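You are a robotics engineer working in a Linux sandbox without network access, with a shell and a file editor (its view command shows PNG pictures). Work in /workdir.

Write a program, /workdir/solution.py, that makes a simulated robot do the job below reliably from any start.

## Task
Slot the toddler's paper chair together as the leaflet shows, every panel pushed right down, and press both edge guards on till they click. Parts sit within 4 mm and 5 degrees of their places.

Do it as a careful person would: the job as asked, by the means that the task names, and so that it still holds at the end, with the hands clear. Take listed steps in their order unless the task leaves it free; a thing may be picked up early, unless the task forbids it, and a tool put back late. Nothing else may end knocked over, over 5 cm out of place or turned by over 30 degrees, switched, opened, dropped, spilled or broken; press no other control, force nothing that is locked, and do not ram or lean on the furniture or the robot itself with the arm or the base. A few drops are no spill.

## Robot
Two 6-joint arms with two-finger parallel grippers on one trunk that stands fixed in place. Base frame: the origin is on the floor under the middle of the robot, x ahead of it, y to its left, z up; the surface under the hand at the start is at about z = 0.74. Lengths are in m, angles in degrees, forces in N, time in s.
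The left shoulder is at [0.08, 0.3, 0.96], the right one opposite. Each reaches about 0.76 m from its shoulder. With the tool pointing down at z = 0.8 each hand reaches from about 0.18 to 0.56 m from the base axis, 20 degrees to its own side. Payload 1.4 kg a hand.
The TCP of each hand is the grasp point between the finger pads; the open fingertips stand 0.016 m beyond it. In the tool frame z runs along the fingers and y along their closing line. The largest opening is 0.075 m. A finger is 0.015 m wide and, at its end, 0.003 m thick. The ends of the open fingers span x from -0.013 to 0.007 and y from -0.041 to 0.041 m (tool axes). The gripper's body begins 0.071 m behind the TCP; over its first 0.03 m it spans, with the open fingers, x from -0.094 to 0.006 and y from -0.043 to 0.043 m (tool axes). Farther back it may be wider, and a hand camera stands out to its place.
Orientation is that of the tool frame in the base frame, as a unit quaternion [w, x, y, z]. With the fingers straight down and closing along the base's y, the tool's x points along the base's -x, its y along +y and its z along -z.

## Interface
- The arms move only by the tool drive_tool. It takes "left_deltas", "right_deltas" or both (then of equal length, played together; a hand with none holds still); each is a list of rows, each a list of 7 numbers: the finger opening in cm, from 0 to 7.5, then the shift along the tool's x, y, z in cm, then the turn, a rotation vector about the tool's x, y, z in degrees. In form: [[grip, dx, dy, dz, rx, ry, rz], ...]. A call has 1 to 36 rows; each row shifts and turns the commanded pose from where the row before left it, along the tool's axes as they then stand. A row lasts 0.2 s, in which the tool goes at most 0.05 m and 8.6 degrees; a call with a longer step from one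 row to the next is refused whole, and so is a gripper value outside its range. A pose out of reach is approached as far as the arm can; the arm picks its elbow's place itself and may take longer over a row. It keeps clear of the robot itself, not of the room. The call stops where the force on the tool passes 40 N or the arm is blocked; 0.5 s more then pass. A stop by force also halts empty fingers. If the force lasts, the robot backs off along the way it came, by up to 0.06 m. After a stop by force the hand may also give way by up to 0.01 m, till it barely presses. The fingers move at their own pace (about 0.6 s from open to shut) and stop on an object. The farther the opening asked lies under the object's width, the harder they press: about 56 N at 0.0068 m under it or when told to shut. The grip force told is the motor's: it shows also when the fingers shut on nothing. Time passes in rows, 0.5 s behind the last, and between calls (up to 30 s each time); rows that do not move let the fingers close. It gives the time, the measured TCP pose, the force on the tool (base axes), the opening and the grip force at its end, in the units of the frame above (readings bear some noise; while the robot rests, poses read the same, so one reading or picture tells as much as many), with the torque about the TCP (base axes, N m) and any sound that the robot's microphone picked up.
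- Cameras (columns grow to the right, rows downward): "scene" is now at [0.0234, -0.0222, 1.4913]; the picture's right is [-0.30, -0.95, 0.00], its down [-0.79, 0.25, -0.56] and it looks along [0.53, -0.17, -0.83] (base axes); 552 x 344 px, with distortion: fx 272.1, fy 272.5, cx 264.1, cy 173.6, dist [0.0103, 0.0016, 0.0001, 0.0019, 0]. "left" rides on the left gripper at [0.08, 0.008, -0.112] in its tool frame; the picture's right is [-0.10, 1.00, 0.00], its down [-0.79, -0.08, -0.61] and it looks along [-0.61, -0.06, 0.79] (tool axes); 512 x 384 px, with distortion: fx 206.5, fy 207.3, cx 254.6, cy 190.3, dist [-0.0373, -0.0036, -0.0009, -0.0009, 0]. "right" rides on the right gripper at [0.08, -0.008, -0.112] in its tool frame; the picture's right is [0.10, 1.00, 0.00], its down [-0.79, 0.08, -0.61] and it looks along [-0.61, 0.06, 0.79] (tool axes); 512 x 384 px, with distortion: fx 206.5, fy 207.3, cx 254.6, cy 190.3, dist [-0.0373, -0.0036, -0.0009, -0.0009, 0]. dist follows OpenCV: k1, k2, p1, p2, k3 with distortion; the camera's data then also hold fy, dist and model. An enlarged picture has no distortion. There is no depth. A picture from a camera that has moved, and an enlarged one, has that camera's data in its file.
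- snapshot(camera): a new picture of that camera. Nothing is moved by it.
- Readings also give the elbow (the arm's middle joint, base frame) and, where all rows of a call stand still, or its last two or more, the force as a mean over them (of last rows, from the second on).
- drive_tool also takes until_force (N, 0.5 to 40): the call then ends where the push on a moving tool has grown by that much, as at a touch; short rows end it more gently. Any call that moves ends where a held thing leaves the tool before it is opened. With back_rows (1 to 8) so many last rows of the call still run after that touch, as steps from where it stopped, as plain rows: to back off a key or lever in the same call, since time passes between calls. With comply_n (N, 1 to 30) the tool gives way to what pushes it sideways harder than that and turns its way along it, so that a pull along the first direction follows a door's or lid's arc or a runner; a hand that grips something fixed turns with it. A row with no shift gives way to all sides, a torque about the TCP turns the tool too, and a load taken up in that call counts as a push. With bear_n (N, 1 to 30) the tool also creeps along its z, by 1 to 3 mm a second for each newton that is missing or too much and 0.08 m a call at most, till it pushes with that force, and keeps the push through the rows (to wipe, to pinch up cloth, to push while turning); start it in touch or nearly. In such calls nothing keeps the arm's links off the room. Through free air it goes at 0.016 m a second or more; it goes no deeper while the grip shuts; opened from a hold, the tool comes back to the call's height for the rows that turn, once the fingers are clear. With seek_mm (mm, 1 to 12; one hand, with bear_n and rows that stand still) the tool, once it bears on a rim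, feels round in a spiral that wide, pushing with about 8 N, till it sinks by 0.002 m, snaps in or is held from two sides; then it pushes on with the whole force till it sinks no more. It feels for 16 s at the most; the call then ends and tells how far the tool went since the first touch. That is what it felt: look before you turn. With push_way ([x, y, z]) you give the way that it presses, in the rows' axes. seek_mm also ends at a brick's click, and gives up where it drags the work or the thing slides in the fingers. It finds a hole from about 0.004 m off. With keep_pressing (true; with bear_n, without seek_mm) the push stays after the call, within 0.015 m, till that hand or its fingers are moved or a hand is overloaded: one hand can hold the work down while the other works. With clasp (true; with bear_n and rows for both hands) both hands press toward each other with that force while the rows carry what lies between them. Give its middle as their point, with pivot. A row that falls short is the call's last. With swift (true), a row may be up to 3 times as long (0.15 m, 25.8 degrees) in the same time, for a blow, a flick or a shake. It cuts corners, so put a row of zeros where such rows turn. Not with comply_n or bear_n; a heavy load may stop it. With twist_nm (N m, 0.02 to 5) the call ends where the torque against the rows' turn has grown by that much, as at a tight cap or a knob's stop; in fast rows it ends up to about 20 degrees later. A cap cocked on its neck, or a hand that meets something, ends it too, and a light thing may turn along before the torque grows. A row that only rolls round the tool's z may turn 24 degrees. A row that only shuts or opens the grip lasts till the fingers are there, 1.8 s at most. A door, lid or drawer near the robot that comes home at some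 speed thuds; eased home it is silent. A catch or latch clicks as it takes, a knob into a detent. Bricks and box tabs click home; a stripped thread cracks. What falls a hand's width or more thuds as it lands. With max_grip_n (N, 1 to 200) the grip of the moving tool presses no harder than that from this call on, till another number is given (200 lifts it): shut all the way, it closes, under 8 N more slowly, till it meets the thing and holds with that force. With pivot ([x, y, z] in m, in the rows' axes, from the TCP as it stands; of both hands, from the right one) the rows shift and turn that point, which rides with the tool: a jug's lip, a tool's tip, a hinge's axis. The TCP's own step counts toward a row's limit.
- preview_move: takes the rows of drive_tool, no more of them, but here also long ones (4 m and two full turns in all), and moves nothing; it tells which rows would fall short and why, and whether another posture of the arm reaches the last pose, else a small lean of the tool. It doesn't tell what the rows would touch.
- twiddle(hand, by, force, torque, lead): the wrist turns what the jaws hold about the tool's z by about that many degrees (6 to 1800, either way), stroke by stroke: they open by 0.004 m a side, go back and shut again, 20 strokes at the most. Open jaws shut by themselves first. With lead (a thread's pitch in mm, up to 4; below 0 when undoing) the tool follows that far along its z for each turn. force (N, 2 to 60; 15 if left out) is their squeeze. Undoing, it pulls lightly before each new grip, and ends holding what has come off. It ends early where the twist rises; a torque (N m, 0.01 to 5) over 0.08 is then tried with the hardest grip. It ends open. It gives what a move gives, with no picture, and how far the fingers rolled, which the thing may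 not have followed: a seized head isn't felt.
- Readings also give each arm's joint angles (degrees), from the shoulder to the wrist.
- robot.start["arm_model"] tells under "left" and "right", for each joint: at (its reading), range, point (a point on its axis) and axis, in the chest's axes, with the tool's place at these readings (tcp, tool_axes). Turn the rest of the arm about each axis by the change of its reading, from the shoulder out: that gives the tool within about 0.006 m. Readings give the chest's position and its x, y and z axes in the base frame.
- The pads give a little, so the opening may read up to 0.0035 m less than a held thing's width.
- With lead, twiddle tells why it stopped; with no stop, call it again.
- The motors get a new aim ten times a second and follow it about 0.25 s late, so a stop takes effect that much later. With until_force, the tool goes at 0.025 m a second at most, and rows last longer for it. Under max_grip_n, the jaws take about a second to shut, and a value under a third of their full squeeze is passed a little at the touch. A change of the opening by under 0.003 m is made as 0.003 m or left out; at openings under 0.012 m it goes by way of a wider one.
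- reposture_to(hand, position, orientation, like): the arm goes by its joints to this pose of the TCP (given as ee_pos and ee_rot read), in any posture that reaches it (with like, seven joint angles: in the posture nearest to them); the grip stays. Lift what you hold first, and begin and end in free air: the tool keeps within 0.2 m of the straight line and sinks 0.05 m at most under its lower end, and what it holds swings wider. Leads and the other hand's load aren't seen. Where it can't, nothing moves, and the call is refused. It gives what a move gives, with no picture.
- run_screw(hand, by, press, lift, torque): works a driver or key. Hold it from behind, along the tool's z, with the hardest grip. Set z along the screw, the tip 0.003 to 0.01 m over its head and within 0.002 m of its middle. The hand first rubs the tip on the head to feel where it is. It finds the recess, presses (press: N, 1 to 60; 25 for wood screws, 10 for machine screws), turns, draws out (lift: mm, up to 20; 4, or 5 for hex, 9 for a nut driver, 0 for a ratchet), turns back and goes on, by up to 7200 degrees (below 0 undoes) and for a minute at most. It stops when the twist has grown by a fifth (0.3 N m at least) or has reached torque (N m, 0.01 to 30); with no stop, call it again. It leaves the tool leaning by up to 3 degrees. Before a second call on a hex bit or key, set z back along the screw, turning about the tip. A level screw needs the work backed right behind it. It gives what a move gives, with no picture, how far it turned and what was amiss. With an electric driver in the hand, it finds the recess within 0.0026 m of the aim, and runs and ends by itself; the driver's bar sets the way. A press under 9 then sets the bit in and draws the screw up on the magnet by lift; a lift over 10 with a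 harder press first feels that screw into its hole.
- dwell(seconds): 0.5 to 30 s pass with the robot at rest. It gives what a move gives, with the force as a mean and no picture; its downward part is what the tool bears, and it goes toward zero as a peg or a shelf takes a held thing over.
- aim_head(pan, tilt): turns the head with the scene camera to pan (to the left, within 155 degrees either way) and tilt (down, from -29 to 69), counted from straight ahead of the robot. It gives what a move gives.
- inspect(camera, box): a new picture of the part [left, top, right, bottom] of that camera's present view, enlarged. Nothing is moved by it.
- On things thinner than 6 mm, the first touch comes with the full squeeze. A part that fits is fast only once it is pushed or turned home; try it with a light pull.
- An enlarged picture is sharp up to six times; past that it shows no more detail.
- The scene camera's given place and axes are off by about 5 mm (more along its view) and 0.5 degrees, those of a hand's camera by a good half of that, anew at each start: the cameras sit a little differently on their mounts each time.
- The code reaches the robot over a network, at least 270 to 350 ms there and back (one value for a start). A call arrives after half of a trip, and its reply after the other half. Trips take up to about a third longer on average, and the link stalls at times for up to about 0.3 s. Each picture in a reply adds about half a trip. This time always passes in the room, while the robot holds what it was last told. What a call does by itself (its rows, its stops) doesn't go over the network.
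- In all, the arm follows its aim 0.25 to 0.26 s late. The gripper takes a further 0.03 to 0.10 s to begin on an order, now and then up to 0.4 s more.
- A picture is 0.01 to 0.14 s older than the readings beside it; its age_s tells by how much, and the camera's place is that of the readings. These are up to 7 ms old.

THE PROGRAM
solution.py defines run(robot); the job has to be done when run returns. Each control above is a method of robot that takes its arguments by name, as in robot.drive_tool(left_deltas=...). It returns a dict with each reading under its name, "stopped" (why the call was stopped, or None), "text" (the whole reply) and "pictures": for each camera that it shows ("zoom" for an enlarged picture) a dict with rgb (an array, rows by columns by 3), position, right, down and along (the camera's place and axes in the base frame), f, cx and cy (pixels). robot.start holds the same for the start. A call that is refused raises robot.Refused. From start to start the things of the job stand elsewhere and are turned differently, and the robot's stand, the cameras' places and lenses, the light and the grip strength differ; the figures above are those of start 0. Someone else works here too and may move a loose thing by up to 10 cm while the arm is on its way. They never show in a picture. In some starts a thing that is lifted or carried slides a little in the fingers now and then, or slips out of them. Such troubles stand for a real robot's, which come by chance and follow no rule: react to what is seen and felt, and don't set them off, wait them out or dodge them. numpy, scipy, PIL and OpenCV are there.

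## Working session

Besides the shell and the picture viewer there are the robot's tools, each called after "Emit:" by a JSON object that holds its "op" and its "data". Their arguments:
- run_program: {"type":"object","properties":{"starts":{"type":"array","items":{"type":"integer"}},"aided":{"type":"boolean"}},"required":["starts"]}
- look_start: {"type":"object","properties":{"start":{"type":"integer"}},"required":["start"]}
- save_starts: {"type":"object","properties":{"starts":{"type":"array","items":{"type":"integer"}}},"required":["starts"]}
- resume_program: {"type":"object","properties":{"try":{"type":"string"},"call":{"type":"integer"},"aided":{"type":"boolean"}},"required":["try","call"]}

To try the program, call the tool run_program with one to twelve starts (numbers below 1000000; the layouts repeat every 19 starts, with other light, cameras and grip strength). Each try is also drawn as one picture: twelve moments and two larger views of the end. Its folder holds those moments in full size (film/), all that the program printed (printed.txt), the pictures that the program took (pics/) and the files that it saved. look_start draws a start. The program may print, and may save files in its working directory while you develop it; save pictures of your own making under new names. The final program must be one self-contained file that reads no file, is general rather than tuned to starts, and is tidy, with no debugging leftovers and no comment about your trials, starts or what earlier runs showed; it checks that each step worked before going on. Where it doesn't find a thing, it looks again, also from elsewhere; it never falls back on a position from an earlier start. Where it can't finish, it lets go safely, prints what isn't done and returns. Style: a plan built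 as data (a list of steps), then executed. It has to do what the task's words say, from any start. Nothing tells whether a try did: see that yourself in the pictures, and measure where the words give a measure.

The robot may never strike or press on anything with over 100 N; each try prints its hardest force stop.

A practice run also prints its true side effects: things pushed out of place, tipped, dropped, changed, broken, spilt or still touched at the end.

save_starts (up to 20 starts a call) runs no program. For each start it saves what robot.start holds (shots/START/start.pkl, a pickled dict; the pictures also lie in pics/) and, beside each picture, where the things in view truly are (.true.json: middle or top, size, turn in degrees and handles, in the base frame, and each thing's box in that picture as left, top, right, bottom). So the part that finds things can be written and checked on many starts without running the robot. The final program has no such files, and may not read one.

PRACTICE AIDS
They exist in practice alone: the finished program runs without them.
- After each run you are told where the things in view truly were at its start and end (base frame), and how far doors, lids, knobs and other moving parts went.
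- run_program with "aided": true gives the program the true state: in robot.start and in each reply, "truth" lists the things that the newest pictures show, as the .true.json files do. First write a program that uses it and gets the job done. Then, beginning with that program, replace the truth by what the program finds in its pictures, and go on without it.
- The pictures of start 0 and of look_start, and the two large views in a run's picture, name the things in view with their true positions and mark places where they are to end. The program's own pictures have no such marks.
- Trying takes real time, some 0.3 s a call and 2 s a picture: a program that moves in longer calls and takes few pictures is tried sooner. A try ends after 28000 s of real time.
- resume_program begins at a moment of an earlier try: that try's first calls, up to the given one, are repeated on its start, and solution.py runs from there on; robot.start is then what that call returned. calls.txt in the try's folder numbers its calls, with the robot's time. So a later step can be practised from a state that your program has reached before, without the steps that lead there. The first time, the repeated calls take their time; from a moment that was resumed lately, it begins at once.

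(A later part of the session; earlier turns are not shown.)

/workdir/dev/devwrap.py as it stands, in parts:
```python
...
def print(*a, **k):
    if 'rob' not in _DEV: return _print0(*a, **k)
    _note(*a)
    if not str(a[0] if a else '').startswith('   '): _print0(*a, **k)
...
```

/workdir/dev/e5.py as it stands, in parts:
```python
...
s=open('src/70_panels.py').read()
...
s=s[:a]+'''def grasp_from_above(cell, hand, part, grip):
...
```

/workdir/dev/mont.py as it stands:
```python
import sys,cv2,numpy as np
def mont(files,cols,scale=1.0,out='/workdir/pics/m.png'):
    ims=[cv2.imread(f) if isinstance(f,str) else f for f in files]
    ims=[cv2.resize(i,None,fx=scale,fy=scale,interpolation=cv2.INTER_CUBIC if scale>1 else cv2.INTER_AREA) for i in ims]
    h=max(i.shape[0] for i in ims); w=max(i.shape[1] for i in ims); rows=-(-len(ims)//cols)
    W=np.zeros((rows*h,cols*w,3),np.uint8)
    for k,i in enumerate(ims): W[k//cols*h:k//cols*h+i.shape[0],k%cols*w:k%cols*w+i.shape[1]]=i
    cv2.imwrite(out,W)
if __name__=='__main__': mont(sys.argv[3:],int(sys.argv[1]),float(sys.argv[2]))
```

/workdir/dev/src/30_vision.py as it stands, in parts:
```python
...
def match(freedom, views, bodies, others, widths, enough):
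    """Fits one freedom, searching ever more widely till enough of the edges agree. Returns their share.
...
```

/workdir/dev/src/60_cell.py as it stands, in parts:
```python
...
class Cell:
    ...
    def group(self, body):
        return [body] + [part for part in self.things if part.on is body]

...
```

```bash
cd /workdir/dev; cat src/75_slats.py src/85_frame.py src/90_run.py
```

```text
# ---------------------------------------------------------------- back slats

SLAT_WIDTH = 0.052
SLAT_NOTCH = 0.016
SLAT_RELEASE = 0.014
HELD_SLAT_SPREAD = spread(4, [1, 1, 1])
SEATED_SLAT_SPREAD = spread([2.5, 0.5, 7], [0.7, 1.8, 0.15])


def backed(T, distance):
    return T @ shift(-Z * distance)


def slat_stroke(place):
    """How far above its place a slat is clear of its slots."""
    step_top = max(box[1, 2] for box in FRAME.boxes if abs(box[1, 0] - place[0, 3] + 4 * MM) < MM)
    return step_top + SLAT_WIDTH / 2 - place[2, 3]


def plan_edge_grip(cell, slat, place):
    """The right hand's grip across the slat's long edges, from the front: its ease and the tool's pose on the slat."""
    options = list(itertools.product(range(-30, 31, 15), range(-30, 31, 10), (10, 20)))
    grips = np.array([pose(Z * swing * DEG, X * spot * MM) @ pose(-X * (90 + pitch) * DEG) @ pose(Z * np.pi, -Z * 0.006 * (1 - pitch / 20))
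                      for spot, swing, pitch in options])
    costs = np.array([abs(spot) / 15 + abs(swing) / 8 + pitch / 4 for spot, swing, pitch in options])
    poses, obstacles = cell.frame.T @ place @ grips, cell.fixtures(slat)
    ease = cell.right.ease((raised(poses, SLAT_RELEASE), SLAT_WIDTH + 0.006, obstacles),
                           (backed(raised(poses, SLAT_RELEASE), 0.03), SLAT_WIDTH + 0.006, obstacles),
                           (raised(poses, slat_stroke(place) + 0.025), SLAT_WIDTH, obstacles))
    k = (ease - 0.5 * costs).argmax()
    return ease[k], grips[k]


def plan_hand_over(cell, slat, second):
    """The left hand's grip on a slat, and a pose in the air at which the right hand can take it with its own grip."""
    obstacles, (grips, costs) = cell.fixtures(slat), top_grips(SLAT)
    taking = cell.left.ease((slat.T @ grips, KINDS[SLAT].opening, obstacles), (raised(slat.T @ grips, 0.1), 0.006, []))
    if cell.left.load:
        grips, costs, taking = inverse(cell.left.hold)[None], np.zeros(1), np.full(1, 12.0)
    balls, taker = hand_balls(KINDS[SLAT].opening), [Body("hand", shape, backed(second, gap))
                                                    for shape in (hand_shape(0.075), CAMERA_BOOM) for gap in (0, 0.06)]
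    taking = np.minimum(taking, clearance(carried(grips, balls), balls[:, 3], taker) / MM - 25)
    usable = taking > min(8, taking.max() - 2)
    grips, costs = grips[usable], costs[usable]
    places = np.array([pose(Z * yaw * DEG, [x, y, z]) for x, y, z, yaw in itertools.product(
        np.arange(0.3, 0.55, 0.04), np.arange(-0.12, 0.2, 0.06), (1.0, 1.06, 1.12), range(-90, 1, 15))])
    receiving = np.minimum(clearance(carried(places, SLAT.balls), SLAT.balls[:, 3], obstacles) / MM - 20, cell.right.ease(
        (places @ second, 0.075, obstacles), (backed(places @ second, 0.06), 0.075, obstacles)))
    places, receiving = places[receiving > 5], receiving[receiving > 5]
    giving = np.minimum(*(cell.left.offsets.reading(raised(places[:, None] @ grips, up).reshape(-1, 4, 4))[1] for up in (0, 0.04)))
    merit = np.minimum(giving.reshape(len(places), -1), receiving[:, None]) - 0.5 * costs
    merit -= 15 * np.linalg.norm(places[:, :3, 3] - apply(cell.frame.T, [-0.06, 0, 0.28]), axis=1)[:, None]
    for p, g in zip(*np.unravel_index(np.argsort(-merit.ravel())[:400], merit.shape)):
        T = (places[p] @ grips[g])[None]
        giver = cell.left.bodies(cell.left.offsets.reading(T)[0][0])
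        q = cell.right.offsets.reading(places[p] @ second)[0]
        if cell.right.room(q, giver, hand_balls(0.075))[0] > 0.025 and cell.left.ease((T, 0.026, obstacles))[0] > 8:
            return grips[g], places[p]
    raise Trouble(f"no place is found for handing the {slat.name} over")


def grasp_by_edges(cell, slat, grip, opening):
    """Closes the right hand across a slat's long edges, and returns the slat's pose in the tool."""
    hand = cell.right
    hand.travel(backed(slat.T @ grip, 0.06), opening)
    close_in(hand, lambda: backed(slat.T @ grip, 0.04),
             lambda: look(cell, hand, slat.corners(), [(slat, spread(2, 0.8))]), 4 * MM)
    reach_for(hand, slat, slat.T @ grip)
    hold = close_on(hand, slat, SLAT_WIDTH, 30)
    return shift(-Y * hold[1, 3]) @ hold


def hand_over(cell, slat, second):
    """Takes a slat out of the stand by its faces and passes it to the right hand."""
    left, right = cell.hands
    cell.make_way(left)
    get_bearings(cell, left, cell.stand)
    first, meeting = plan_hand_over(cell, slat, second)
    if not left.load:
        take_from_above(cell, left, slat, first)
    left.travel(meeting @ inverse(left.hold))
    cell.observe(left, slat.corners())
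    hold = grasp_by_edges(cell, slat, second, 0.075)
    let_go(left, None, 0.02)
    right.take(slat, hold)
    left.straight(raised(left.where(), 0.045))


def slot_mouth(place):
    """The middle of the upper end of a slat's left slot."""
    return np.array([place[0, 3], SIDE_Y * MM, place[2, 3] + slat_stroke(place) - SLAT_WIDTH / 2])


def watch_slat(cell, slat, place, sigma):
    """Measures a slat from beyond its left end. Returns the share of its edges that agree."""
    mouth = apply(cell.frame.T, slot_mouth(place))
    return cell.measure(cell.left, slat, sigma, around(cell, slat), np.vstack([slat.corners(), cube_round(mouth)]))


def find_seated_slat(cell, _, slat, place):
    if cell.left.watching is None:
        cell.make_way(cell.left)
    post_watcher(cell, cell.left, slot_mouth(place))
    return watch_slat(cell, slat, place, SEATED_SLAT_SPREAD)


def watch_held_slat(cell, slat, place):
    if watch_slat(cell, slat, place, HELD_SLAT_SPREAD) < 0.55:
        raise Unclear(f"the {slat.name} is not seen over its slots")


def release_slat(cell, slat, place):
    """Loosens the grip, lowers the slat on the lower finger as far as there is room, and draws that finger away."""
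    hand = cell.right
    low = holding(cell, hand, place, SLAT_RELEASE)
    let_go(hand, cell.frame, 0.004)
    slat.T = cell.frame.T @ place
    if hand.where()[2, 3] > low[2, 3] + 0.004:
        hand.straight(low, 0.05, onward=True)
    print("   loose", (twist(slat.T, hand.where() @ hand.hold) * [1e3, 1e3, 1e3, 57, 57, 57]).round(1))
    hand.opening += 0.003
    hand.straight(shift(-0.016 * unit(low[:3, 2] * [1, 1, 0])) @ low, 0.03, onward=True)
    hand.straight(backed(hand.where(), 0.035), 0.05, onward=True)


def lower_slat(cell, slat, place):
    """Lowers a slat by its edges till the slots guide it, while the left hand watches."""
    hand, stroke = cell.right, slat_stroke(place)
    busy = hand.bodies_at(holding(cell, hand, place, stroke + 0.04), holding(cell, hand, place))
    post_watcher(cell, cell.left, slot_mouth(place), busy)
    lower_in(cell, hand, place, [(stroke, ALONG), (stroke - SLAT_NOTCH, ACROSS)],
             max(stroke - SLAT_NOTCH - 0.016, SLAT_RELEASE), lambda: watch_held_slat(cell, slat, place))
    release_slat(cell, slat, place)


def mend_slat(cell, slat, place):
    """Presses a slat down; one that sits beside its notches is taken by the edges again and moved over them."""
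    off = twist(cell.frame.T @ place, slat.T)
    if abs(off[0]) < 2 * MM or off[2] < SLAT_NOTCH - 0.004:
        return press_down(cell, slat, place)
    hand = cell.right
    hand.take(slat, grasp_by_edges(cell, slat, plan_edge_grip(cell, slat, place)[1], SLAT_WIDTH + 0.011))
    hand.straight(raised(hand.where(), 0.004), onward=True)
    close_in(hand, lambda: holding(cell, hand, place, SLAT_NOTCH + 0.004), lambda: watch_held_slat(cell, slat, place))
    release_slat(cell, slat, place)
    return hand


def slot_slat(cell, name, place):
    """Brings a back slat to its slots by way of both hands."""
    if not cell.placed(name, place):
        slat = cell.waiting(name)[0]
        if not cell.right.load:
            ease, grip = plan_edge_grip(cell, slat, place)
            print("   edge grip", round(ease, 1), grip[:3, 3].round(3), grip[:3, 2].round(2))
            if ease < 0:
                raise Trouble(f"the place of the {name} cannot be reached")
            hand_over(cell, slat, grip)
        lower_slat(cell, slat, place)
    see_home(cell, cell.left, cell.placed(name, place), place, find_seated_slat, mend_slat)


# ---------------------------------------------------------------- pulling the frame within reach

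FOOTPRINT = np.array([(x, y, 5) for x in np.linspace(-148, 148, 16) for y in (-SIDE_Y - 3, SIDE_Y + 3)]) * MM


def step_ease(cell, step):
    """How easily a step can be done with the frame where it is now."""
    if step.do is put_guard_on:
        grips, widths = guard_grips()
        poses = cell.frame.T @ step.place @ grips[widths < 0.02]
        return max(hand.ease((raised(poses, 0.03), 0.03, []), (poses, 0.03, cell.fixtures())).max() for hand in cell.hands)
    parts = cell.waiting(step.part)
    if step.do is slot_slat:
        return plan_edge_grip(cell, parts[0], step.place)[0]
    things = cell.things
    part = sorted(parts, key=lambda part: part.T[1, 3])[-1 if step.place[0, 3] < -0.1 else 0]
    cell.things = [b for b in things if b is part or not b.on]
    ease = plan_top_grip(cell, part, step.place)[0]
    cell.things = things
    return ease


def best_frame_pose(cell, steps):
    """The nearest pose, with a free way to it, at which the frame is well within reach for all steps; None if it is now."""
    home, steps = cell.frame.T, list(steps)
    neighbours = [b for b in cell.fixtures(cell.frame) if b is not TABLE]

    def gap(poses):
        points = carried(poses, np.vstack([FOOTPRINT, FOOTPRINT + Z * 0.035]))
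        return clearance(points, np.zeros(points.shape[1]), neighbours)

    moves = np.array(list(itertools.product(range(0, -140, -15), range(-45, 46, 15), [0], [0], [0], range(-28, 29, 4))))
    costs = np.hypot(moves[:, 0], moves[:, 1]) / 40 + abs(moves[:, 5]) / 12
    moves = moves * spread(1, 1)
    ways = np.min([gap(np.array([moved(home, move * share) for move in moves])) for share in (0.3, 0.65, 1)], axis=0)
    free = ways >= min(0.014, gap(home[None])[0] - 2 * MM)
    best = -np.inf, None
    for cost, move in sorted(zip(costs[free], moves[free]), key=lambda option: option[0]):
        cell.frame.T, merit = moved(home, move), 10 - cost
        for step in steps[:]:
            if merit <= best[0]:
                break
            ease = step_ease(cell, step) - cost + 3 * (not cost)
            if ease < merit:
                merit = ease
                steps.sort(key=lambda other: other is not step)
        if merit > best[0]:
            best = merit, cell.frame.T if cost else None
    cell.frame.T = home
    print("   frame", round(best[0], 1), best[1] is not None and (twist(home, best[1]) * [1e3, 1e3, 1e3, 57, 57, 57]).round())
    return best[1]


def drag_frame(cell, goal):
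    """Takes the frame by the top edge of a side and slides it over the table."""
    options = list(itertools.product(KINDS[FRAME].spots, range(-20, 61, 10), (0, 180)))
    choices = []
    for hand in cell.hands:
        grips = np.array([top_grip(np.array([x, hand.arm.sign * SIDE_Y, SEAT - 8]) * MM, tilt * DEG, spin * DEG)
                          for x, tilt, spin in options])
        others = cell.fixtures(cell.frame)
        ease = hand.ease((raised(cell.frame.T @ grips, 0.075), 0.026, []), (cell.frame.T @ grips, 0.026, cell.fixtures()),
                         (goal @ grips, 0.026, others))
        choices += [(e - abs(tilt - 20) / 20 + x / 50, hand, grip) for e, grip, (x, tilt, _) in zip(ease, grips, options)]
    _, hand, grip = max(choices, key=lambda choice: choice[0])
    cell.make_way(hand)
    get_bearings(cell, hand, cell.frame)
    start = cell.frame.T
    grasp_from_above(cell, hand, cell.frame, grip)
    hand.straight(goal @ inverse(start) @ hand.offsets.true(hand.aim())[0][0], until_force=20)
    hand.grip(KINDS[FRAME].opening)
    cell.frame.T = goal
    hand.straight(raised(hand.where(), 0.05))
    hand.park()
    cell.survey()


def bring_frame_near(cell, *_):
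    """Looks the table over, and draws the frame nearer if some place in it is out of reach."""
    if not cell.beyond:
        cell.survey()
    for _ in range(3):
        goal = best_frame_pose(cell, [step for step in PLAN if step.place is not None])
        if goal is None:
            return
        drag_frame(cell, goal)
        print("   dragged", (twist(goal, cell.frame.T) * [1e3, 1e3, 1e3, 57, 57, 57]).round())


# ---------------------------------------------------------------- the plan

def check_chair(cell, *_):
    """With the hands clear, looks whether every part that shows is still in its place."""
    for hand in cell.hands:
        hand.park()
    cell.survey()
    for step in PLAN[1:-1]:
        part = cell.placed(step.part, step.place)
        if part.shape in (BAR, RIB):
            continue
        view, before = cell.head_view(part.corners()), part.T
        share = match(Freedom([part], part.T, spread([1, 1, 2], 0.6)), [view], [part], cell.things, (0.3, 1), 0.8)
        print("   checked", step.part, round(share, 2), (twist(before, part.T) * [1e3, 1e3, 1e3, 57, 57, 57]).round(1))
        if share < 0.45:
            raise Unclear(f"the {step.part} is not seen in its place")


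Step = collections.namedtuple("Step", "part do place")
TRIES = 4
PLAN = [
    Step("frame", bring_frame_near, None),
    Step("rear bar", slot_in, in_chair(BAR_X[1], 0, 109, 90)),
    Step("front bar", slot_in, in_chair(BAR_X[0], 0, 109, 90)),
    Step("right rib", slot_in, in_chair(-33.5, RIB_Y[0], 119)),
    Step("middle rib", slot_in, in_chair(-33.5, RIB_Y[1], 119)),
    Step("left rib", slot_in, in_chair(-33.5, RIB_Y[2], 119)),
    *(Step("channel", slot_in, in_chair(x, 0, 133.5, 90)) for x in CHANNEL_X),
    *(Step(f"{colour} slat", slot_slat, in_chair(x, 0, foot + 10, -90))
      for colour, x, foot in zip(("green", "yellow", "red"), SLAT_X, SLAT_FOOT)),
    *(Step("guard", put_guard_on, in_chair(131.5, y, 340.5)) for y in (-SIDE_Y, SIDE_Y)),
    Step("whole chair", check_chair, None),
]


def step_back(cell):
    """Takes the hands out of the way: upward, but backward from astride a slat."""
    for hand in cell.hands:
        if not hand.parked() and hand.watching is None:
            T = hand.where()
            way = -T[:3, 2] if abs(T[2, 1]) > 0.7 and not hand.load else Z
            ways = [way * d for d in (0.02, 0.04, 0.06) if hand.offsets.reading(shift(way * d) @ T)[1][0] > 1]
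            if ways:
                hand.withdraw(ways[-1], until_force=20)
    for hand in sorted(cell.hands, key=lambda hand: hand.watching is None):
        hand.park()


def set_aside(cell, hand):
    """Puts what a hand still holds down on a free part of the table."""
    part = hand.load
    places = np.array([pose(Z * yaw * DEG, [x, y, 0]) @ pose(rest[:3, :3]) for rest in (RESTS[0], part.T) for x, y, yaw in itertools.product(
        np.arange(0.26, 0.6, 0.04), np.arange(-0.6, 0.6, 0.04), range(0, 360, 30))])
    places[:, 2, 3] = TABLE_TOP + 0.015 - carried(places, part.shape.corners)[..., 2].min(1)
    obstacles, poses = cell.fixtures(part), places @ inverse(hand.hold)
    ease = np.minimum(hand.ease((poses, hand.width + 0.012, obstacles)),
                      clearance(carried(places, part.shape.balls), part.shape.balls[:, 3], obstacles) / MM)
    if ease.max() < 0:
        raise Trouble(f"no free place is found for the {part.name}")
    hand.travel(raised(poses[ease.argmax()], 0.02))
    hand.straight(raised(poses[ease.argmax()], -0.015), until_force=8)
    let_go(hand, None)


def carry_out(cell, step):
    """Does a step; after a trouble, steps back, finds everything anew and tries again."""
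    for attempt in range(TRIES):
        try:
            if attempt:
                step_back(cell)
                cell.survey()
            step.do(cell, step.part, step.place)
            return True
        except (Trouble, ValueError) as trouble:
            print(f"{step.part}: {trouble}")
    return False


def give_up(cell, steps):
    for hand in cell.hands:
        with contextlib.suppress(Trouble, ValueError):
            step_back(cell)
            if hand.load:
                set_aside(cell, hand)
                step_back(cell)
    print("Not done:", ", ".join(step.part for step in steps))


def run(robot):
    cell = Cell(robot)
    cell.open_view()
    for index, step in enumerate(PLAN):
        if not carry_out(cell, step):
            return give_up(cell, PLAN[index:])
    print("The chair is slotted together and both guards have clicked on.")
```

```bash
cd /workdir/dev; cat src/80_guards.py
```

```text
# ---------------------------------------------------------------- edge guards

SEAT_TOP = 160.0
RESTS = [pose(X * roll * DEG, Z * height * MM) for roll, height in ((0, 8.5), (90, 6.5), (-90, 6.5), (180, 8.5))]
LYING_SPREAD = spread(2.5, 3)
SIDEWAYS_SPREAD = spread([3, 0.3, 3], [0.3, 1.5, 0.3])
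GUARD_DEPTH = 0.012
CLICK_FORCES = (15, 24, 32, 40, 48)
FINGER_OUTLINE = np.array([(x, 0, z) for z, front, back, _ in FINGER[:4] for x in (front, back)]) * MM


def floor_under(cell, view, pixel):
    """The height of seat, stand or table, whichever a small thing at this pixel lies on."""
    for body, height, half in ((cell.frame, SEAT_TOP, (0.135, 0.15)), (cell.stand, PLATE, STAND.hull[1, :2])):
        floor = TABLE_TOP + height * MM
        local = apply(inverse(body.T), view.on_level(pixel, floor + 0.008)[0])
        seated = body is cell.stand or any(part.shape is CHANNEL for part in cell.group(body))
        if seated and (abs(local[:2]) < half).all():
            return floor
    return TABLE_TOP


def green_spots(cell, view):
    """The pixels of each green patch that no known thing accounts for, largest first."""
    mask = (view.colour_map("green") > 0.4).astype(np.uint8)
    for body in cell.things:
        if body.colour == "green":
            outline = cv2.convexHull(view.project(body.corners()).astype(np.int32))
            cv2.fillConvexPoly(mask, outline, 0)
            cv2.polylines(mask, [outline], True, 0, 5)
    count, labels = cv2.connectedComponents(cv2.morphologyEx(mask, cv2.MORPH_OPEN, np.ones((2, 2), np.uint8)))
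    spots = [np.argwhere(labels == k)[:, ::-1] for k in range(1, count)]
    return sorted((s for s in spots if 60 < len(s) * (850 / view.f) ** 2 < 2500), key=len, reverse=True)


def guard_faces(T, eye, rays):
    """For each ray, a number for the face of a guard that it meets; 0 for none."""
    start, rays = apply(inverse(T), eye), (rays @ T[:3, :3])[:, None] + 1e-9
    ends = (GUARD.boxes[:, 0] - start) / rays, (GUARD.boxes[:, 1] - start) / rays
    entries = np.minimum(*ends)
    depths = np.where(entries.max(2) < np.maximum(*ends).min(2), entries.max(2), 9)
    index, box = np.arange(len(rays)), depths.argmin(1)
    axis = entries[index, box].argmax(1)
    inner = abs(start[axis] + depths[index, box] * rays[index, 0, axis]) < GUARD.hull[1, axis] - MM
    return (depths[index, box] < 9) * (1 + axis + 3 * inner)


def seam_lead(view, T):
    """For a guard on its side: how much plainer a seam shows next to its closed edge, where it belongs, than opposite."""
    across = np.outer((1, -1), np.arange(3.25, 6.1, 0.25))[..., None, None] * Z
    points = apply(T, (across + np.linspace(-14, 14, 29)[:, None] * X + Y * 6.3 * T[2, 1]) * MM)
    tones = cv2.remap(view.tones[..., 1], view.project(points).reshape(-1, 29, 2).astype(np.float32), None, cv2.INTER_LINEAR)
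    tones = tones.mean(1).reshape(2, -1)
    closed, opened = abs(2 * tones[:, 3:-3] - tones[:, 6:] - tones[:, :-6]).max(1)
    return (closed - opened) * abs(T[2, 1])


def fit_guard(cell, view, spot):
    """The pose of a guard, on any of its faces at about a spot, that best explains the picture; and how well, up to 1."""
    outline = view.project(apply(spot, np.array(list(itertools.product((-25, 25), (-14, 14), (0, 19)))) * MM))
    pixels = np.argwhere(cv2.fillConvexPoly(np.zeros(view.size[::-1]), cv2.convexHull(outline.astype(np.int32)), 1))[:, ::-1]
    pixels, eye = pixels[::len(pixels) // 4000 + 1], view.T[:3, 3]
    others = [body for body in cell.things + view.covers if body.on or body.shape is not GUARD]
    pixels = pixels[~hidden(view.on_level(pixels, spot[2, 3] + 0.017), eye, others)]
    red, tone, _ = view.tones[pixels[:, 1], pixels[:, 0]].T
    green, rays = np.clip((tone - red - 0.2) / 0.15, 0, 1), view.rays(pixels)

    def merit(T):
        faces = guard_faces(T, eye, rays)
        means = np.bincount(faces, green * tone, 7) / (np.bincount(faces, green, 7) + 1e-6)
        means[4:] = means[4:].clip(None, means[1:4].max() - 0.4)
        alike = np.exp(-((tone - means[faces]) / 0.3) ** 2)
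        return (green * (faces > 0) * alike).sum() / (np.maximum(green, faces > 0).sum() + 1e-6)

    fits = []
    for rest, swing in itertools.product(RESTS, (-15, 15)):
        T = spot @ pose(Z * swing * DEG)
        best = merit(T @ rest)
        for size in (3, 3, 3, 1.5, 1.5, 1.5, 0.7, 0.7, 0.3):
            for step in np.vstack([np.diag(spread(size, 3 * size))[[0, 1, 5]] * sign for sign in (1, -1)]):
                value = merit(moved(T, step) @ rest)
                if value > best:
                    best, T = value, moved(T, step)
        fits.append((best + 4 * np.clip(seam_lead(view, T @ rest), -0.03, 0), T @ rest))
    print("   fits", np.round([max(a[0], b[0]) for a, b in zip(fits[::2], fits[1::2])], 2))
    return max(fits, key=lambda fit: fit[0])


def spot_of(cell, view, patch):
    """The place and direction of a small long patch, on what it lies on."""
    floor = floor_under(cell, view, patch.mean(0))
    points = view.on_level(patch, floor + 0.01)[:, :2]
    along = np.linalg.eigh(np.cov(points.T))[1][:, 1]
    return pose(Z * np.arctan2(along[1], along[0]), [*points.mean(0), floor])


def find_guards(cell):
    """Finds the guards that lie loose, first at the stand's front, then farther round."""
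    cell.things = [b for b in cell.things if b.on or b.shape is not GUARD]
    for body, x, half in ((cell.stand, -0.1, 0.13), (cell.frame, 0, 0.25), (cell.stand, 0, 0.28)):
        square = apply(body.T, list(itertools.product((x - half, x + half), (-half, half), [0])))
        view = cell.head_view(square)
        for patch in green_spots(cell, view)[:4]:
            close = cell.head_view(view.on_level(patch, TABLE_TOP))
            for spot in [spot_of(cell, close, patch) for patch in green_spots(cell, close)[:2]]:
                merit, T = fit_guard(cell, close, spot)
                print("   guard", round(merit, 2), T[:3, 3].round(3), round(heading(T) / DEG), T[2, :3].round(1))
                if merit > 0.72:
                    cell.things.append(Body("guard", GUARD, T, "green"))
            if sum(b.shape is GUARD for b in cell.things) >= 2:
                return cell.waiting("guard")
    return cell.waiting("guard")


def guard_grips():
    """Tool poses on a guard by its sides or ends, the openings that they need, and what each costs."""
    options = list(itertools.product((0, 180, 90, -90), range(-180, 180, 10)))
    grips = np.array([backed(top_grip([0, 0, 0], tilt * DEG, spin * DEG), 0.011) for spin, tilt in options])
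    return grips, np.array([0.013 if spin in (0, 180) else 0.036 for spin, _ in options])


def clear_of(floor, poses, gap=1.5 * MM):
    """Tool poses raised where the fingers would come closer to a floor than gap."""
    poses = np.array(poses).reshape(-1, 4, 4)
    poses[:, 2, 3] += (floor + gap - carried(poses, FINGER_OUTLINE)[..., 2].min(1)).clip(0, 0.008)
    return poses


def bottom_of(T):
    return apply(T, GUARD.corners)[:, 2].min()


def plan_guard_move(cell, guard, place):
    """The next move on the easiest way of a guard to its post: hand, grip, width, and where to set it down.

    It may have to be stood on the seat and taken anew, to turn it over or to reach the post.
    """
    grips, widths = guard_grips()
    spots = [(x, y) for x in (-115, -60) for y in (-90, -30, 30, 90)]
    rests = [guard.T, *(cell.frame.T @ place @ way for way in (np.eye(4), HALF_TURN))]
    rests += [cell.frame.T @ in_chair(x, y, SEAT_TOP, yaw) @ rest
              for (x, y), yaw, rest in itertools.product(spots, range(0, 360, 20), RESTS[:3]) if x < -100 or yaw % 60 == 0]
    poses = np.array([clear_of(bottom_of(T), T @ grips) for T in rests])
    obstacles, costs = cell.fixtures(guard), np.full((2, len(rests), len(grips)), np.inf)
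    for (h, hand), width in itertools.product(enumerate(cell.hands), set(widths)):
        some = poses[:, widths == width].reshape(-1, 4, 4)
        ease = hand.ease((raised(some, 0.035), width + 0.024, []), (some, width + 0.024, obstacles)).reshape(len(rests), -1)
        costs[h][:, widths == width] = np.where(ease > 2, 6 / ease.clip(2, 9) + (width > 0.02) * 0.2, np.inf)
    for h, post, g in zip(*np.nonzero(np.isfinite(costs[:, 1:3]))):
        hand = cell.hands[h]
        q = hand.offsets.reading(poses[1 + post, g])[0][0]
        costs[h, 1 + post, g] += 25 * np.linalg.norm(twist(*hand.arm.forward([q, hand.leaning(q, -10 * Z)])[0])[:3])
    to_go = np.full(len(rests), np.inf)
    to_go[1:3] = 0
    for _ in range(3):
        onward = costs + to_go[:, None]
        whole = costs + onward.min(1, keepdims=True) + 1
        to_go[3:] = whole.min((0, 2))[3:]
    h, g = np.unravel_index(whole[:, 0].argmin(), (2, len(grips)))
    if guard.on:
        h, g = cell.hands.index(guard.on), np.einsum("nij,ji->n", grips[:, :3, :3], guard.on.hold[:3, :3]).argmax()
    rest = 1 + onward[h, 1:, g].argmin()
    if not np.isfinite(onward[h, rest, g] if guard.on else whole[h, 0, g]):
        raise Trouble("no way is found to bring a guard to its post")
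    return cell.hands[h], grips[g], widths[g], inverse(cell.frame.T) @ rests[rest]


def look_at_guard(cell, hand, guard):
    middle = guard.T[:3, 3]
    look(cell, hand, cube_round(middle, 0.08), [] if hand.load else [(guard, LYING_SPREAD)], cube_round(middle))


def take_guard(cell, hand, guard, grip, width):
    def at_guard(height=0.0):
        return raised(clear_of(bottom_of(guard.T), raised(guard.T @ grip, -0.002))[0], height)

    hand.travel(at_guard(0.04), width + 0.024)
    close_in(hand, lambda: at_guard(0.028), lambda: look_at_guard(cell, hand, guard), 4 * MM)
    reach_for(hand, guard, at_guard())
    hand.take(guard, centred(close_on(hand, guard, width, 200), width))
    hand.straight(raised(hand.where(), 0.04))


def set_guard_down(cell, hand, guard, rest):
    def at_rest(height=0.0):
        return raised(clear_of(bottom_of(cell.frame.T @ rest), cell.frame.T @ rest @ inverse(hand.hold))[0], height)

    hand.travel(at_rest(0.035))
    with contextlib.suppress(Unclear):
        close_in(hand, lambda: at_rest(0.02), lambda: look_at_guard(cell, hand, guard), 6 * MM)
    hand.straight(at_rest(-0.002), until_force=8)
    let_go(hand, None, 0.02)
    hand.straight(raised(hand.where(), 0.035))


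def watch_guard(cell, watcher, guard):
    middle = guard.T[:3, 3]
    if cell.measure(watcher, guard, SIDEWAYS_SPREAD, cube_round(middle, 0.08), cube_round(middle, 0.04)) < 0.45:
        raise Unclear("the guard is not seen over its post")


def click_guard_on(cell, hand, guard, place):
    """Sets the held guard on its post while the other hand watches, and pushes ever harder till it clicks."""
    watcher = cell.other(hand)

    def above(height):
        return holding(cell, hand, place, height)

    def look_anew():
        look_at_guard(cell, hand, guard)
        watch_guard(cell, watcher, guard)

    def tell(*what):
        print("   press", *what, (twist(cell.frame.T @ place, guard.T) * [1e3, 1e3, 1e3, 57, 57, 57]).round(1), hand.tells("contact_force"), cell.heard)

    cell.heard = ""
    post_watcher(cell, watcher, place[:3, 3], hand.bodies_at(above(0.06), above(0)))
    lower_in(cell, hand, place, [(GUARD_DEPTH, ACROSS)], 0.001, look_anew, 1.5 * MM)
    for _ in range(3):
        watch_guard(cell, watcher, guard)
        tell("on")
        if abs(twist(cell.frame.T @ place, guard.T)[0]) < 1.8 * MM:
            break
        for height in (0.006, 0.005, 0):
            hand.straight(above(height), onward=True)
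    way = cell.frame.T[:3, :3] @ [-0.05, -0.07 * np.sign(place[1, 3]), -1]
    for force in CLICK_FORCES:
        hand.push(force * way)
        tell(force)
        if "snap" in cell.heard or "click" in cell.heard:
            let_go(hand, cell.frame, 0.02)
            guard.T = cell.frame.T @ place
            return hand.withdraw(Z * 0.035)
    raise Trouble("the guard does not click")


def put_guard_on(cell, _, place):
    """Brings a guard to a post, by way of the seat where need be, and presses it on."""
    for _ in range(6):
        if cell.placed("guard", place):
            return
        guard = cell.left.load or cell.right.load
        if not guard:
            for hand in cell.hands:
                hand.park()
            guard = min(find_guards(cell), key=lambda guard: np.linalg.norm((guard.T - cell.frame.T @ place)[1:3, 3]))
        hand, grip, width, rest = plan_guard_move(cell, guard, place)
        print("   move", hand.side, width, grip[:3, 2].round(2), rest[:3, 3].round(3), round(heading(rest) / DEG), rest[2, :3].round())
        if not hand.load:
            take_guard(cell, hand, guard, grip, width)
        if rest[2, 3] > 0.3:
            click_guard_on(cell, hand, guard, rest)
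        else:
            set_guard_down(cell, hand, guard, rest)
    raise Trouble("the guard does not get to its post")
```

```bash
cd /workdir/dev; cat dv.py; cat devwrap.py; cat x3.py; cat build.py; ls /workdir; ls /workdir/runs 2>/dev/null | tail -30
```

```text
import glob,pickle,sys,time,json,os
import numpy as np,cv2
np.set_printoptions(precision=3,suppress=True,linewidth=170)
for f in sorted(glob.glob('/workdir/dev/src/[1-9]*.py')): exec(compile(open(f).read(),f,'exec'))
from mont import mont
def load(n): return pickle.load(open('/workdir/runs/'+n+'.pkl','rb'))
def camT(p): return pose(Rotation.from_matrix(np.array([p['right'],p['down'],p['along']]).T).as_matrix(),p['position'])
def draw(view,bodies,others=(),s=2,gain=1.3,reach=3):
    im=cv2.resize(np.clip(view.rgb[...,::-1]*gain,0,255).astype('u1'),None,fx=s,fy=s,interpolation=cv2.INTER_CUBIC)
    for b in bodies:
        i=seen_edges(view,b,[*bodies,*others])
        if not len(i): continue
        _,_,off,w=edge_offsets(view,b,i,reach)
        A=view.project(apply(b.T,(b.shape.middle-.6*b.shape.half)[i])); B=view.project(apply(b.T,(b.shape.middle+.6*b.shape.half)[i]))
        for a,c,o,k in zip(A,B,off,w):
            cv2.line(im,tuple((((a+.5)*s-.5)*16).astype(int).tolist()),tuple((((c+.5)*s-.5)*16).astype(int).tolist()),(0,255,0) if abs(o)<1.1 and k>.25 else (0,0,255),1,cv2.LINE_AA,4)
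    return im
def tpose(t,dyaw=0,z=None):
    c=list(t['centre']); c[2]=c[2] if z is None else z
    return pose([0,0,(t['yaw']+dyaw)*DEG],c)

exec(compile(open('/workdir/dev/devwrap.py').read(),'devwrap','exec'))
Cell.observe=_observe0
loads=_loads; tw=_tw
def obs(run,n):
    """cell, hand, views, (args, kwargs) as they were before that fit"""
    return _loads(open('/workdir/runs/%s/obs%03d.pkl'%(run,n),'rb').read())
def refit(run,n):
    cell,hand,views,(a,k)=obs(run,n); it=iter(views); cell.hand_view=cell.head_view=lambda *a,**k:next(it)
    T0=hand.where()
    try: cell.observe(hand,*a,**k)
    except Trouble as t: print(t)
    print(run,n,tw(twist(T0,hand.where())),[np.round(agreement([v],[b for b in cell.things if b.on is not hand],cell.things),2) for v in views])
    return cell,hand,views
def logs(run):
    f=open('/workdir/runs/%s/log.pkl'%run,'rb'); o=[]
    while True:
        try: o.append(pickle.load(f))
        except EOFError: return o

# ================================================================ DEV ONLY
import pickle as _pk, time as _tm, base64 as _b64, traceback as _tb, sys as _sys, types as _ty, io as _io
_SH = dict(FRAME=FRAME, BAR=BAR, RIB=RIB, SLAT=SLAT, CHANNEL=CHANNEL, GUARD=GUARD, STAND=STAND, CAMERA_BOOM=CAMERA_BOOM)
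_CL = {k: v for k, v in list(globals().items()) if isinstance(v, type) and v.__module__ == Body.__module__}
class _P(_pk.Pickler):
    def persistent_id(s, o):
        if isinstance(o, Shape):
            for k, v in _SH.items():
                if o is v: return 'S' + k
        if isinstance(o, type) and _CL.get(o.__name__) is o: return 'C' + o.__name__
        if isinstance(o, _Rob): return 'R'
    def reducer_override(s, o):
        if type(o) is View:
            d = {k: v for k, v in o.__dict__.items() if k not in ('maps', 'tones', 'rgb')}
            return _blank, (), dict(d, png=cv2.imencode('.png', o.rgb)[1].tobytes())
        return NotImplemented
def _blank(): return View.__new__(View)
def _set(s, d):
    s.__dict__.update(d); s.rgb = cv2.imdecode(np.frombuffer(s.__dict__.pop('png'), 'u1'), 1); s.maps = {}
    s.tones = cv2.GaussianBlur(np.log(s.rgb.astype(np.float32) + 12), (0, 0), 0.8)
View.__setstate__ = _set
_P.persistent_id0 = _P.persistent_id
_P.persistent_id = lambda s, o: 'B' if o is _blank else _P.persistent_id0(s, o)
def _dumps(o):
    f = _io.BytesIO(); _P(f, 4).dump(o); return f.getvalue()
def _loads(b, rob=None):
    u = _pk.Unpickler(_io.BytesIO(b))
    u.persistent_load = lambda k: _blank if k == 'B' else rob if k == 'R' else _SH[k[1:]] if k[0] == 'S' else _CL[k[1:]]
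    return u.load()
class _Rob:
    def __init__(s, robot):
        s.robot, s.start, s.Refused, s.n, s.truth, s.log = robot, robot.start, robot.Refused, 0, robot.start.get('truth'), open('log.pkl', 'ab')
        s.notes = open('notes.txt', 'a')
    def __getattr__(s, name):
        def f(**k):
            s.n += 1
            r = getattr(s.robot, name)(**k)
            if r.get('pictures') and r.get('truth'): s.truth = r['truth']
            c = _DEV.get('cell')
            _pk.dump((s.n, name, k, {a: b for a, b in r.items() if a != 'pictures'}, c and [h.command for h in c.hands]), s.log); s.log.flush()
            if r.get('stopped') or any(w in r.get('text', '').lower() for w in ('sound', 'click', 'thud', 'leant', 'out of reach', 'slid', 'left the', 'heard')) or 'now the measured' in r.get('text', ''):
                _note('call', s.n, name, [l[:200] for l in r['text'].split('\n') if not l.startswith(('left', 'right', 'chest', 'head', 'clock'))])
            return r
        return f
_DEV = {}
_print0 = print
def print(*a, **k):
    if 'rob' not in _DEV: return _print0(*a, **k)
    _note(*a)
    if not str(a[0] if a else '').startswith('   '): _print0(*a, **k)
def _note(*a):
    r = _DEV['rob']; r.notes.write(' '.join(map(str, a)) + '\n'); r.notes.flush()
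def _tw(v): return ' '.join('%.1f' % x for x in v * [1e3, 1e3, 1e3, 57.3, 57.3, 57.3])
_observe0 = Cell.observe
def _observe(s, hand, *a, **k):
    T0, H0, F0 = hand.where(), hand.hold, s.frame.T
    taken = []
    for m in ('hand_view', 'head_view'):
        def g(*a, m=m, **k):
            v = getattr(Cell, m)(s, *a, **k); taken.append(v)
            if m == 'head_view':
                keep = {x: s.__dict__.pop(x) for x in ('hand_view', 'head_view', 'wide')}; rd = s.reading; s.reading = _lite(rd)
                open('obs%03d.pkl' % s.robot.n, 'wb').write(_dumps((s, hand, taken, obs_args)))
                s.__dict__.update(keep); s.reading = rd
            return v
        setattr(s, m, g)
    obs_args = (a, k)
    try:
        return _observe0(s, hand, *a, **k)
    finally:
        del s.hand_view, s.head_view
        st = [b for b in s.things if b.on is not hand]
        ag = lambda v, b: '%.2f/%d' % agreement(v, b, s.things)
        fo = [hand.load] if hand.load else [a[3]] if len(a) > 3 else [p for p, _ in (a[1] if len(a) > 1 else k.get('loose', ()))]
        _note('obs', s.robot.n, hand.side[0], 'hand', _tw(twist(T0, hand.where())), '| hold', _tw(twist(inverse(H0), inverse(hand.hold))) if hand.load else '',
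              '| all', ag(taken[:-1], st), ag(taken[-1:], st), 'part', ag(taken[:-1], fo), ag(taken[-1:], fo), '| fr', _tw(twist(F0, s.frame.T))[:9])
Cell.observe = _observe
def _lite(r): return {k: v for k, v in r.items() if k != 'pictures'}
def _check(cell, tag):
    rd = cell.reading; cell.reading = _lite(rd)
    open('ck_%s.pkl' % tag, 'wb').write(_dumps(cell)); cell.reading = rd
    _note('== checkpoint', tag, 'call', cell.robot.n, 'clock', rd.get('clock'), _tm.strftime('%H:%M:%S'))
def _cell(robot):
    rob = _DEV['rob'] = _Rob(robot)
    if _CK:
        cs = [(_loads(_b64.b64decode(b), rob), n) for b, n in _CK]
        cell, rob.n = min(cs, key=lambda c: abs(c[0].reading['clock'] - robot.start['clock']) + 100 * sum(np.abs(np.subtract(c[0].reading[k], robot.start[k])).sum() for k in ('left_ee_pos', 'right_ee_pos')))
        cell.reading.update(robot.start)
    else:
        cell = Cell(rob)
    _DEV['cell'] = cell
    return cell
def _rel(cell):
    """truth of the parts in chair axes"""
    cell.head_view(); T = cell.robot.truth
    if not T: return
    f = [t for t in T if 'frame' in t['name']][0]; F = inverse(pose(Z * (f['yaw'] + 90) * DEG, [*f['centre'][:2], .74]))
    places = [s.place[:3, 3] * 1e3 for s in PLAN[1:-1]]; good = []; out = []
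    for t in T:
        if not any(k in t['name'] for k in ('bar', 'rib', 'chan', 'slat', 'guard')) or 'yaw' not in t: continue
        p = apply(F, t['centre']) * 1e3; d = min(np.linalg.norm(p - q) for q in places); a = (t['yaw'] - f['yaw'] + 45) % 90 - 45
        if d < 3.6 and abs(a) < 4 and t['tilt'] < 4: good.append(d)
        elif abs(p[1]) < 170 or t['tilt'] > 15: out.append('%s %s %d %d' % (t['name'][-6:], p.round().astype(int), a, t['tilt']))
    print('TRUE in place', len(good), 'worst %.1f' % max(good, default=0), '; off:', out)
def _layout(robot):
    f = [t for t in robot.start['truth'] if 'frame' in t['name']][0]['centre']
    L = [(.41,-.103),(.572,-.097),(.413,-.021),(.374,.083),(.441,-.021),(.481,.047),(.471,.028),(.448,-.05),(.421,.05),(.566,-.082),(.428,-.059),(.492,-.004),(.414,.015),(.48,.081),(.496,.012),(.475,-.088),(.493,.143),(.444,.027),(.431,.017)]
    return int(np.linalg.norm(np.array(L) - f[:2], axis=1).argmin())
_CK, _CKN = None, 0


def run(robot):
    cell=_cell(robot)
    try:
        if not _CK and not cell.beyond: cell.open_view()
        for k in range(getattr(cell,'next',0),len(PLAN)):
            print('   ####',k,PLAN[k].part)
            if not carry_out(cell,PLAN[k]):
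                give_up(cell,PLAN[k:]); break
            cell.next=k+1; _check(cell,str(k))
        else: print('done')
    except Exception: print(_tb.format_exc()[-500:])
    _rel(cell)
"""build.py [experiment.py] [runfolder:tag ...]: writes /workdir/solution.py; 'final' = no dev code"""
import sys,glob,base64,re
src=''.join(open(f).read() for f in sorted(glob.glob('/workdir/dev/src/[1-9]*.py')))
a=sys.argv[1:]
if a[0]!='final':
    src+=open('/workdir/dev/devwrap.py').read()
    cks=[]
    for x in a[1:]:
        r,t=x.split(':'); d='/workdir/runs/'+r; n=re.findall(r'== checkpoint %s call (\d+)'%t,open(d+'/notes.txt').read())[-1]
        cks.append((base64.b64encode(open(d+'/ck_%s.pkl'%t,'rb').read()),int(n))); print('resume',r,'at call',n)
    src+="_CK = %r\n"%cks
    src+=open('/workdir/dev/'+a[0]).read()
open('/workdir/solution.py','w').write(src.rstrip()+'\n')
dev
pics
runs
shots
solution.py
start0
010_start8
011_start20
011_start24
011_start25
011_start27
012_start1
012_start13
012_start5
012_start9
013_start19
013_start21
013_start23
013_start26
013_start28
013_start32
013_start33
013_start35
014_start39
014_start41
014_start45
014_start52
015_start45
016_start54
016_start57
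016_start62
016_start66
017_start81
017_start86
017_start89
017_start91
```

```bash
cd /workdir/runs; python3 - <<'E'
import glob,re
for d in sorted(glob.glob('01[3-7]_*')):
    out=[];step='';k=0;n=0
    for l in open(d+'/notes.txt'):
        if '####' in l: step=l.split('####')[1].strip(); k=0
        m=re.match(r'obs (\d+) (.) hand (.*?) \| hold (.*?) \| all',l)
        if m and m.group(4).strip():
            v=list(map(float,m.group(4).split())); k+=1;n+=1
            if max(map(abs,v[:3]))>4.5 or max(map(abs,v[3:]))>4: out.append('%s#%d@%s[%s]'%(step[:9],k,m.group(1),' '.join('%.0f'%x for x in v)))
    print(d,n,'; '.join(out))
E
```

```text
013_start19 0 
013_start21 0 
013_start23 0 
013_start26 0 
013_start28 0 
013_start32 0 
013_start33 0 
013_start35 0 
014_start39 52 2 front b#2@106[-1 2 5 0 -0 -0]; 11 yellow#5@457[-6 -0 -1 0 -0 -0]; 13 guard#6@618[-2 14 2 1 -1 3]
014_start41 49 1 rear ba#1@23[1 5 1 0 0 0]; 2 front b#1@53[0 5 0 -0 -0 0]; 5 left ri#1@141[-0 5 1 0 -0 -0]; 8 channel#4@256[1 -0 0 0 -4 -0]; 10 green #1@314[0 5 -1 -0 -0 0]; 12 red sl#1@576[1 5 1 0 -0 0]; 13 guard#3@676[-0 5 1 1 2 -0]
014_start45 45 11 yellow#4@440[8 -3 -11 0 0 -1]; 13 guard#2@577[-23 3 -12 3 -0 0]
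014_start52 45 6 channel#1@201[1 6 -1 0 1 2]; 7 channel#1@231[1 5 -3 -0 0 0]; 8 channel#1@266[1 5 -2 -0 0 0]; 9 channel#1@298[1 6 2 1 -0 1]; 10 green #3@368[-1 5 0 -1 0 -0]; 11 yellow#3@414[1 5 2 -1 -0 -0]; 12 red sl#3@458[0 5 1 -1 -0 -0]
015_start45 29 
016_start54 18 
016_start57 42 
016_start62 0 
016_start66 29 6 channel#1@247[5 -0 -3 -0 0 0]; 9 channel#2@346[-1 -1 5 1 0 0]
017_start81 48 6 channel#2@233[-1 0 -2 4 0 -3]; 8 channel#1@298[2 5 -0 0 -0 0]; 9 channel#1@332[0 6 -0 0 0 1]; 14 guard#2@687[0 1 -5 -0 -0 -0]
017_start86 33 9 channel#2@321[-6 -1 4 -2 0 1]
017_start89 40 11 yellow#1@438[-1 2 -9 0 -6 -0]; 12 red sl#2@495[0 -0 -0 -0 -6 -0]
017_start91 28 
```

```bash
cd /workdir/runs; tail -42 017_start91/notes.txt | cut -c1-200; cat /workdir/dev/t15.py | head -30
```

```text
   lowered 15 [ 0.9  0.3 13.7  0.1 -0.1 -0. ]
obs 307 r hand 2.2 0.0 -0.3 0.0 -0.1 0.1 | hold  | all 0.80/541 0.87/712 part 0.00/0 0.00/0 | fr 0.1 0.0 -
   seated 0.99 [-0.2 -0.1  0.4  0.1 -0.  -0. ]
== checkpoint 8 call 307 clock 462.3 16:06:08
   #### 9 channel
   grip 12 0 30 0
obs 310 r hand -0.0 -0.4 0.2 0.1 0.1 0.1 | hold  | all 0.87/213 0.96/112 part 0.98/52 0.96/108 | fr -0.1 -0.2
obs 314 r hand -0.1 0.3 0.1 -0.0 0.0 0.0 | hold  | all 0.90/192 0.95/109 part 0.96/55 0.96/103 | fr -0.1 0.2 
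obs 319 r hand 0.2 -0.2 -0.5 0.1 0.0 0.0 | hold  | all 0.96/137 0.95/97 part 0.98/57 0.96/91 | fr 0.1 -0.0 
obs 323 r hand 0.4 -0.4 0.0 -0.0 0.1 -0.0 | hold -0.5 3.9 -1.2 1.1 0.2 -0.6 | all 0.77/235 0.00/0 part 0.96/49 1.00/93 | fr -0.1 -0.6
obs 326 r hand -1.8 1.5 1.1 0.1 0.0 -0.1 | hold 0.1 -1.4 1.4 0.0 -0.5 -0.1 | all 0.90/183 0.85/667 part 0.65/48 0.99/111 | fr 0.4 0.8 -
obs 329 r hand 0.3 0.2 0.2 0.0 0.1 0.0 | hold -0.7 0.4 -0.1 -0.0 0.2 -0.0 | all 0.88/165 0.84/667 part 0.73/49 0.97/107 | fr 0.0 -0.1 
   lowered 53 [ 0.1 -1.7 54.5  0.2 -0.1 -0.2]
   lowered 50 [ 1.   1.7 44.9  0.7  0.2  0. ]
   lowered 33 [-0.6  0.7 32.4 -0.2 -0.3 -0.2]
   lowered 28 [-0.6 -0.  31.2 -0.4 -0.2  0.3]
   lowered 15 [ 2.2 -1.2 23.6 -0.4 -0.2  0.3]
   lowered 15 [ 1.6 -0.7 20.6 -0.5 -0.8 -0.2]
obs 338 r hand 1.1 -1.3 -0.6 0.2 0.3 -0.0 | hold -0.9 0.1 0.0 -0.2 1.0 -0.1 | all 0.84/158 0.87/628 part 0.88/50 0.96/70 | fr -0.4 0.2 
   lowered 28 [-0.5  1.7 27.6  0.1  0.3  0.1]
   lowered 25 [-0.4 -1.1 26.2 -0.2  0.  -0. ]
   lowered 15 [ 1.3  0.4 15.5 -0.1  0.1  0.2]
obs 348 r hand 0.8 -0.3 -0.3 -0.0 -0.2 0.1 | hold  | all 0.90/398 0.88/732 part 0.00/0 0.00/0 | fr -0.2 0.2 
   seated 0.96 [0.3 0.  0.6 0.1 0.1 0. ]
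== checkpoint 9 call 348 clock 519.3 16:10:20
   #### 10 green slat
   edge grip 12.0 [0. 0. 0.] [ 0.    0.94 -0.34]
obs 352 l hand -6.1 7.6 -4.2 -0.3 -0.2 -0.3 | hold  | all 0.87/591 0.90/614 part 0.89/75 0.95/106 | fr -0.0 -0.3
obs 356 l hand 0.6 -1.3 0.2 0.3 -0.0 0.1 | hold  | all 0.80/505 0.91/592 part 0.89/56 0.96/95 | fr 0.1 0.1 0
call 360 drive_tool ['stopped in row 4 (left hand): the held thing left the tool; the commanded pose is now the measured one']
green slat: the green slat slipped out of the left hand
green slat: the green slat is not found
   edge grip 12.0 [0. 0. 0.] [ 0.    0.94 -0.34]
obs 375 l hand -0.5 -0.5 0.6 0.0 -0.3 -0.5 | hold  | all 0.68/487 0.84/385 part 0.51/63 0.40/25 | fr 0.1 -0.5 
green slat: the green slat is not where it was
   edge grip 12.0 [0. 0. 0.] [ 0.    0.94 -0.34]
obs 385 l hand 0.0 0.3 0.2 -0.1 -0.1 -0.2 | hold  | all 0.69/438 0.88/322 part 0.64/53 0.00/0 | fr -0.0 -0.5
obs 388 l hand 0.1 0.2 0.5 -0.0 0.1 -0.1 | hold  | all 0.67/379 0.85/291 part 0.52/54 0.00/0 | fr -0.0 0.1 
call 390 drive_tool ["stopped in row 3 (left hand): the force on the tool changed by as much as was asked; the commanded pose now lies on the row's line, as far along as the tool got"]
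green slat: the left hand met something on its way to the green slat
Not done: green slat, yellow slat, red slat, guard, guard, whole chair
TRUE in place 8 worst 1.1 ; off: ['k slat [ 56 405  43] -2 42']
from dv import *
def picview(run,n,cell):
    p=json.load(open('/workdir/runs/%s/pics/%03d_zoom.json'%(run,n))); p['rgb']=cv2.imread('/workdir/runs/%s/pics/%03d_zoom.png'%(run,n))[...,::-1].copy()
    return View(p,camera_pose(p)@cell.head_fix)
def crop(view,bodies,others,s=5,r=42):
    c=view.project(bodies[0].T[:3,3]).astype(int).clip(r,view.size-r); im=draw(view,bodies,others,s=s,gain=1.5)
    return im[(c[1]-r)*s:(c[1]+r)*s,(c[0]-r)*s:(c[0]+r)*s]
if __name__=='__main__':
  run=sys.argv[1]; cell=loads(open('/workdir/runs/%s/ck_%s.pkl'%(run,sys.argv[2]),'rb').read()); cell.things=[b for b in cell.things if b.shape is not GUARD]; ims=[]
  for b in cell.things: b.shape.skin=getattr(b.shape,'skin',.004)
  for n in map(int,sys.argv[3:]):
    view=picview(run,n,cell)
    for pixels in green_spots(cell,view):
        t=time.time(); m,g=fit_guard(cell,view,spot_of(cell,view,pixels)); g=Body("guard",GUARD,g,"green"); print(round(m,2),g.T[:3,3],round(heading(g.T)/DEG),g.T[2,:3].round(),agreement([view],[g],cell.things),time.time()-t); ims.append(crop(view,[g],cell.things))
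  mont(ims,4)
```

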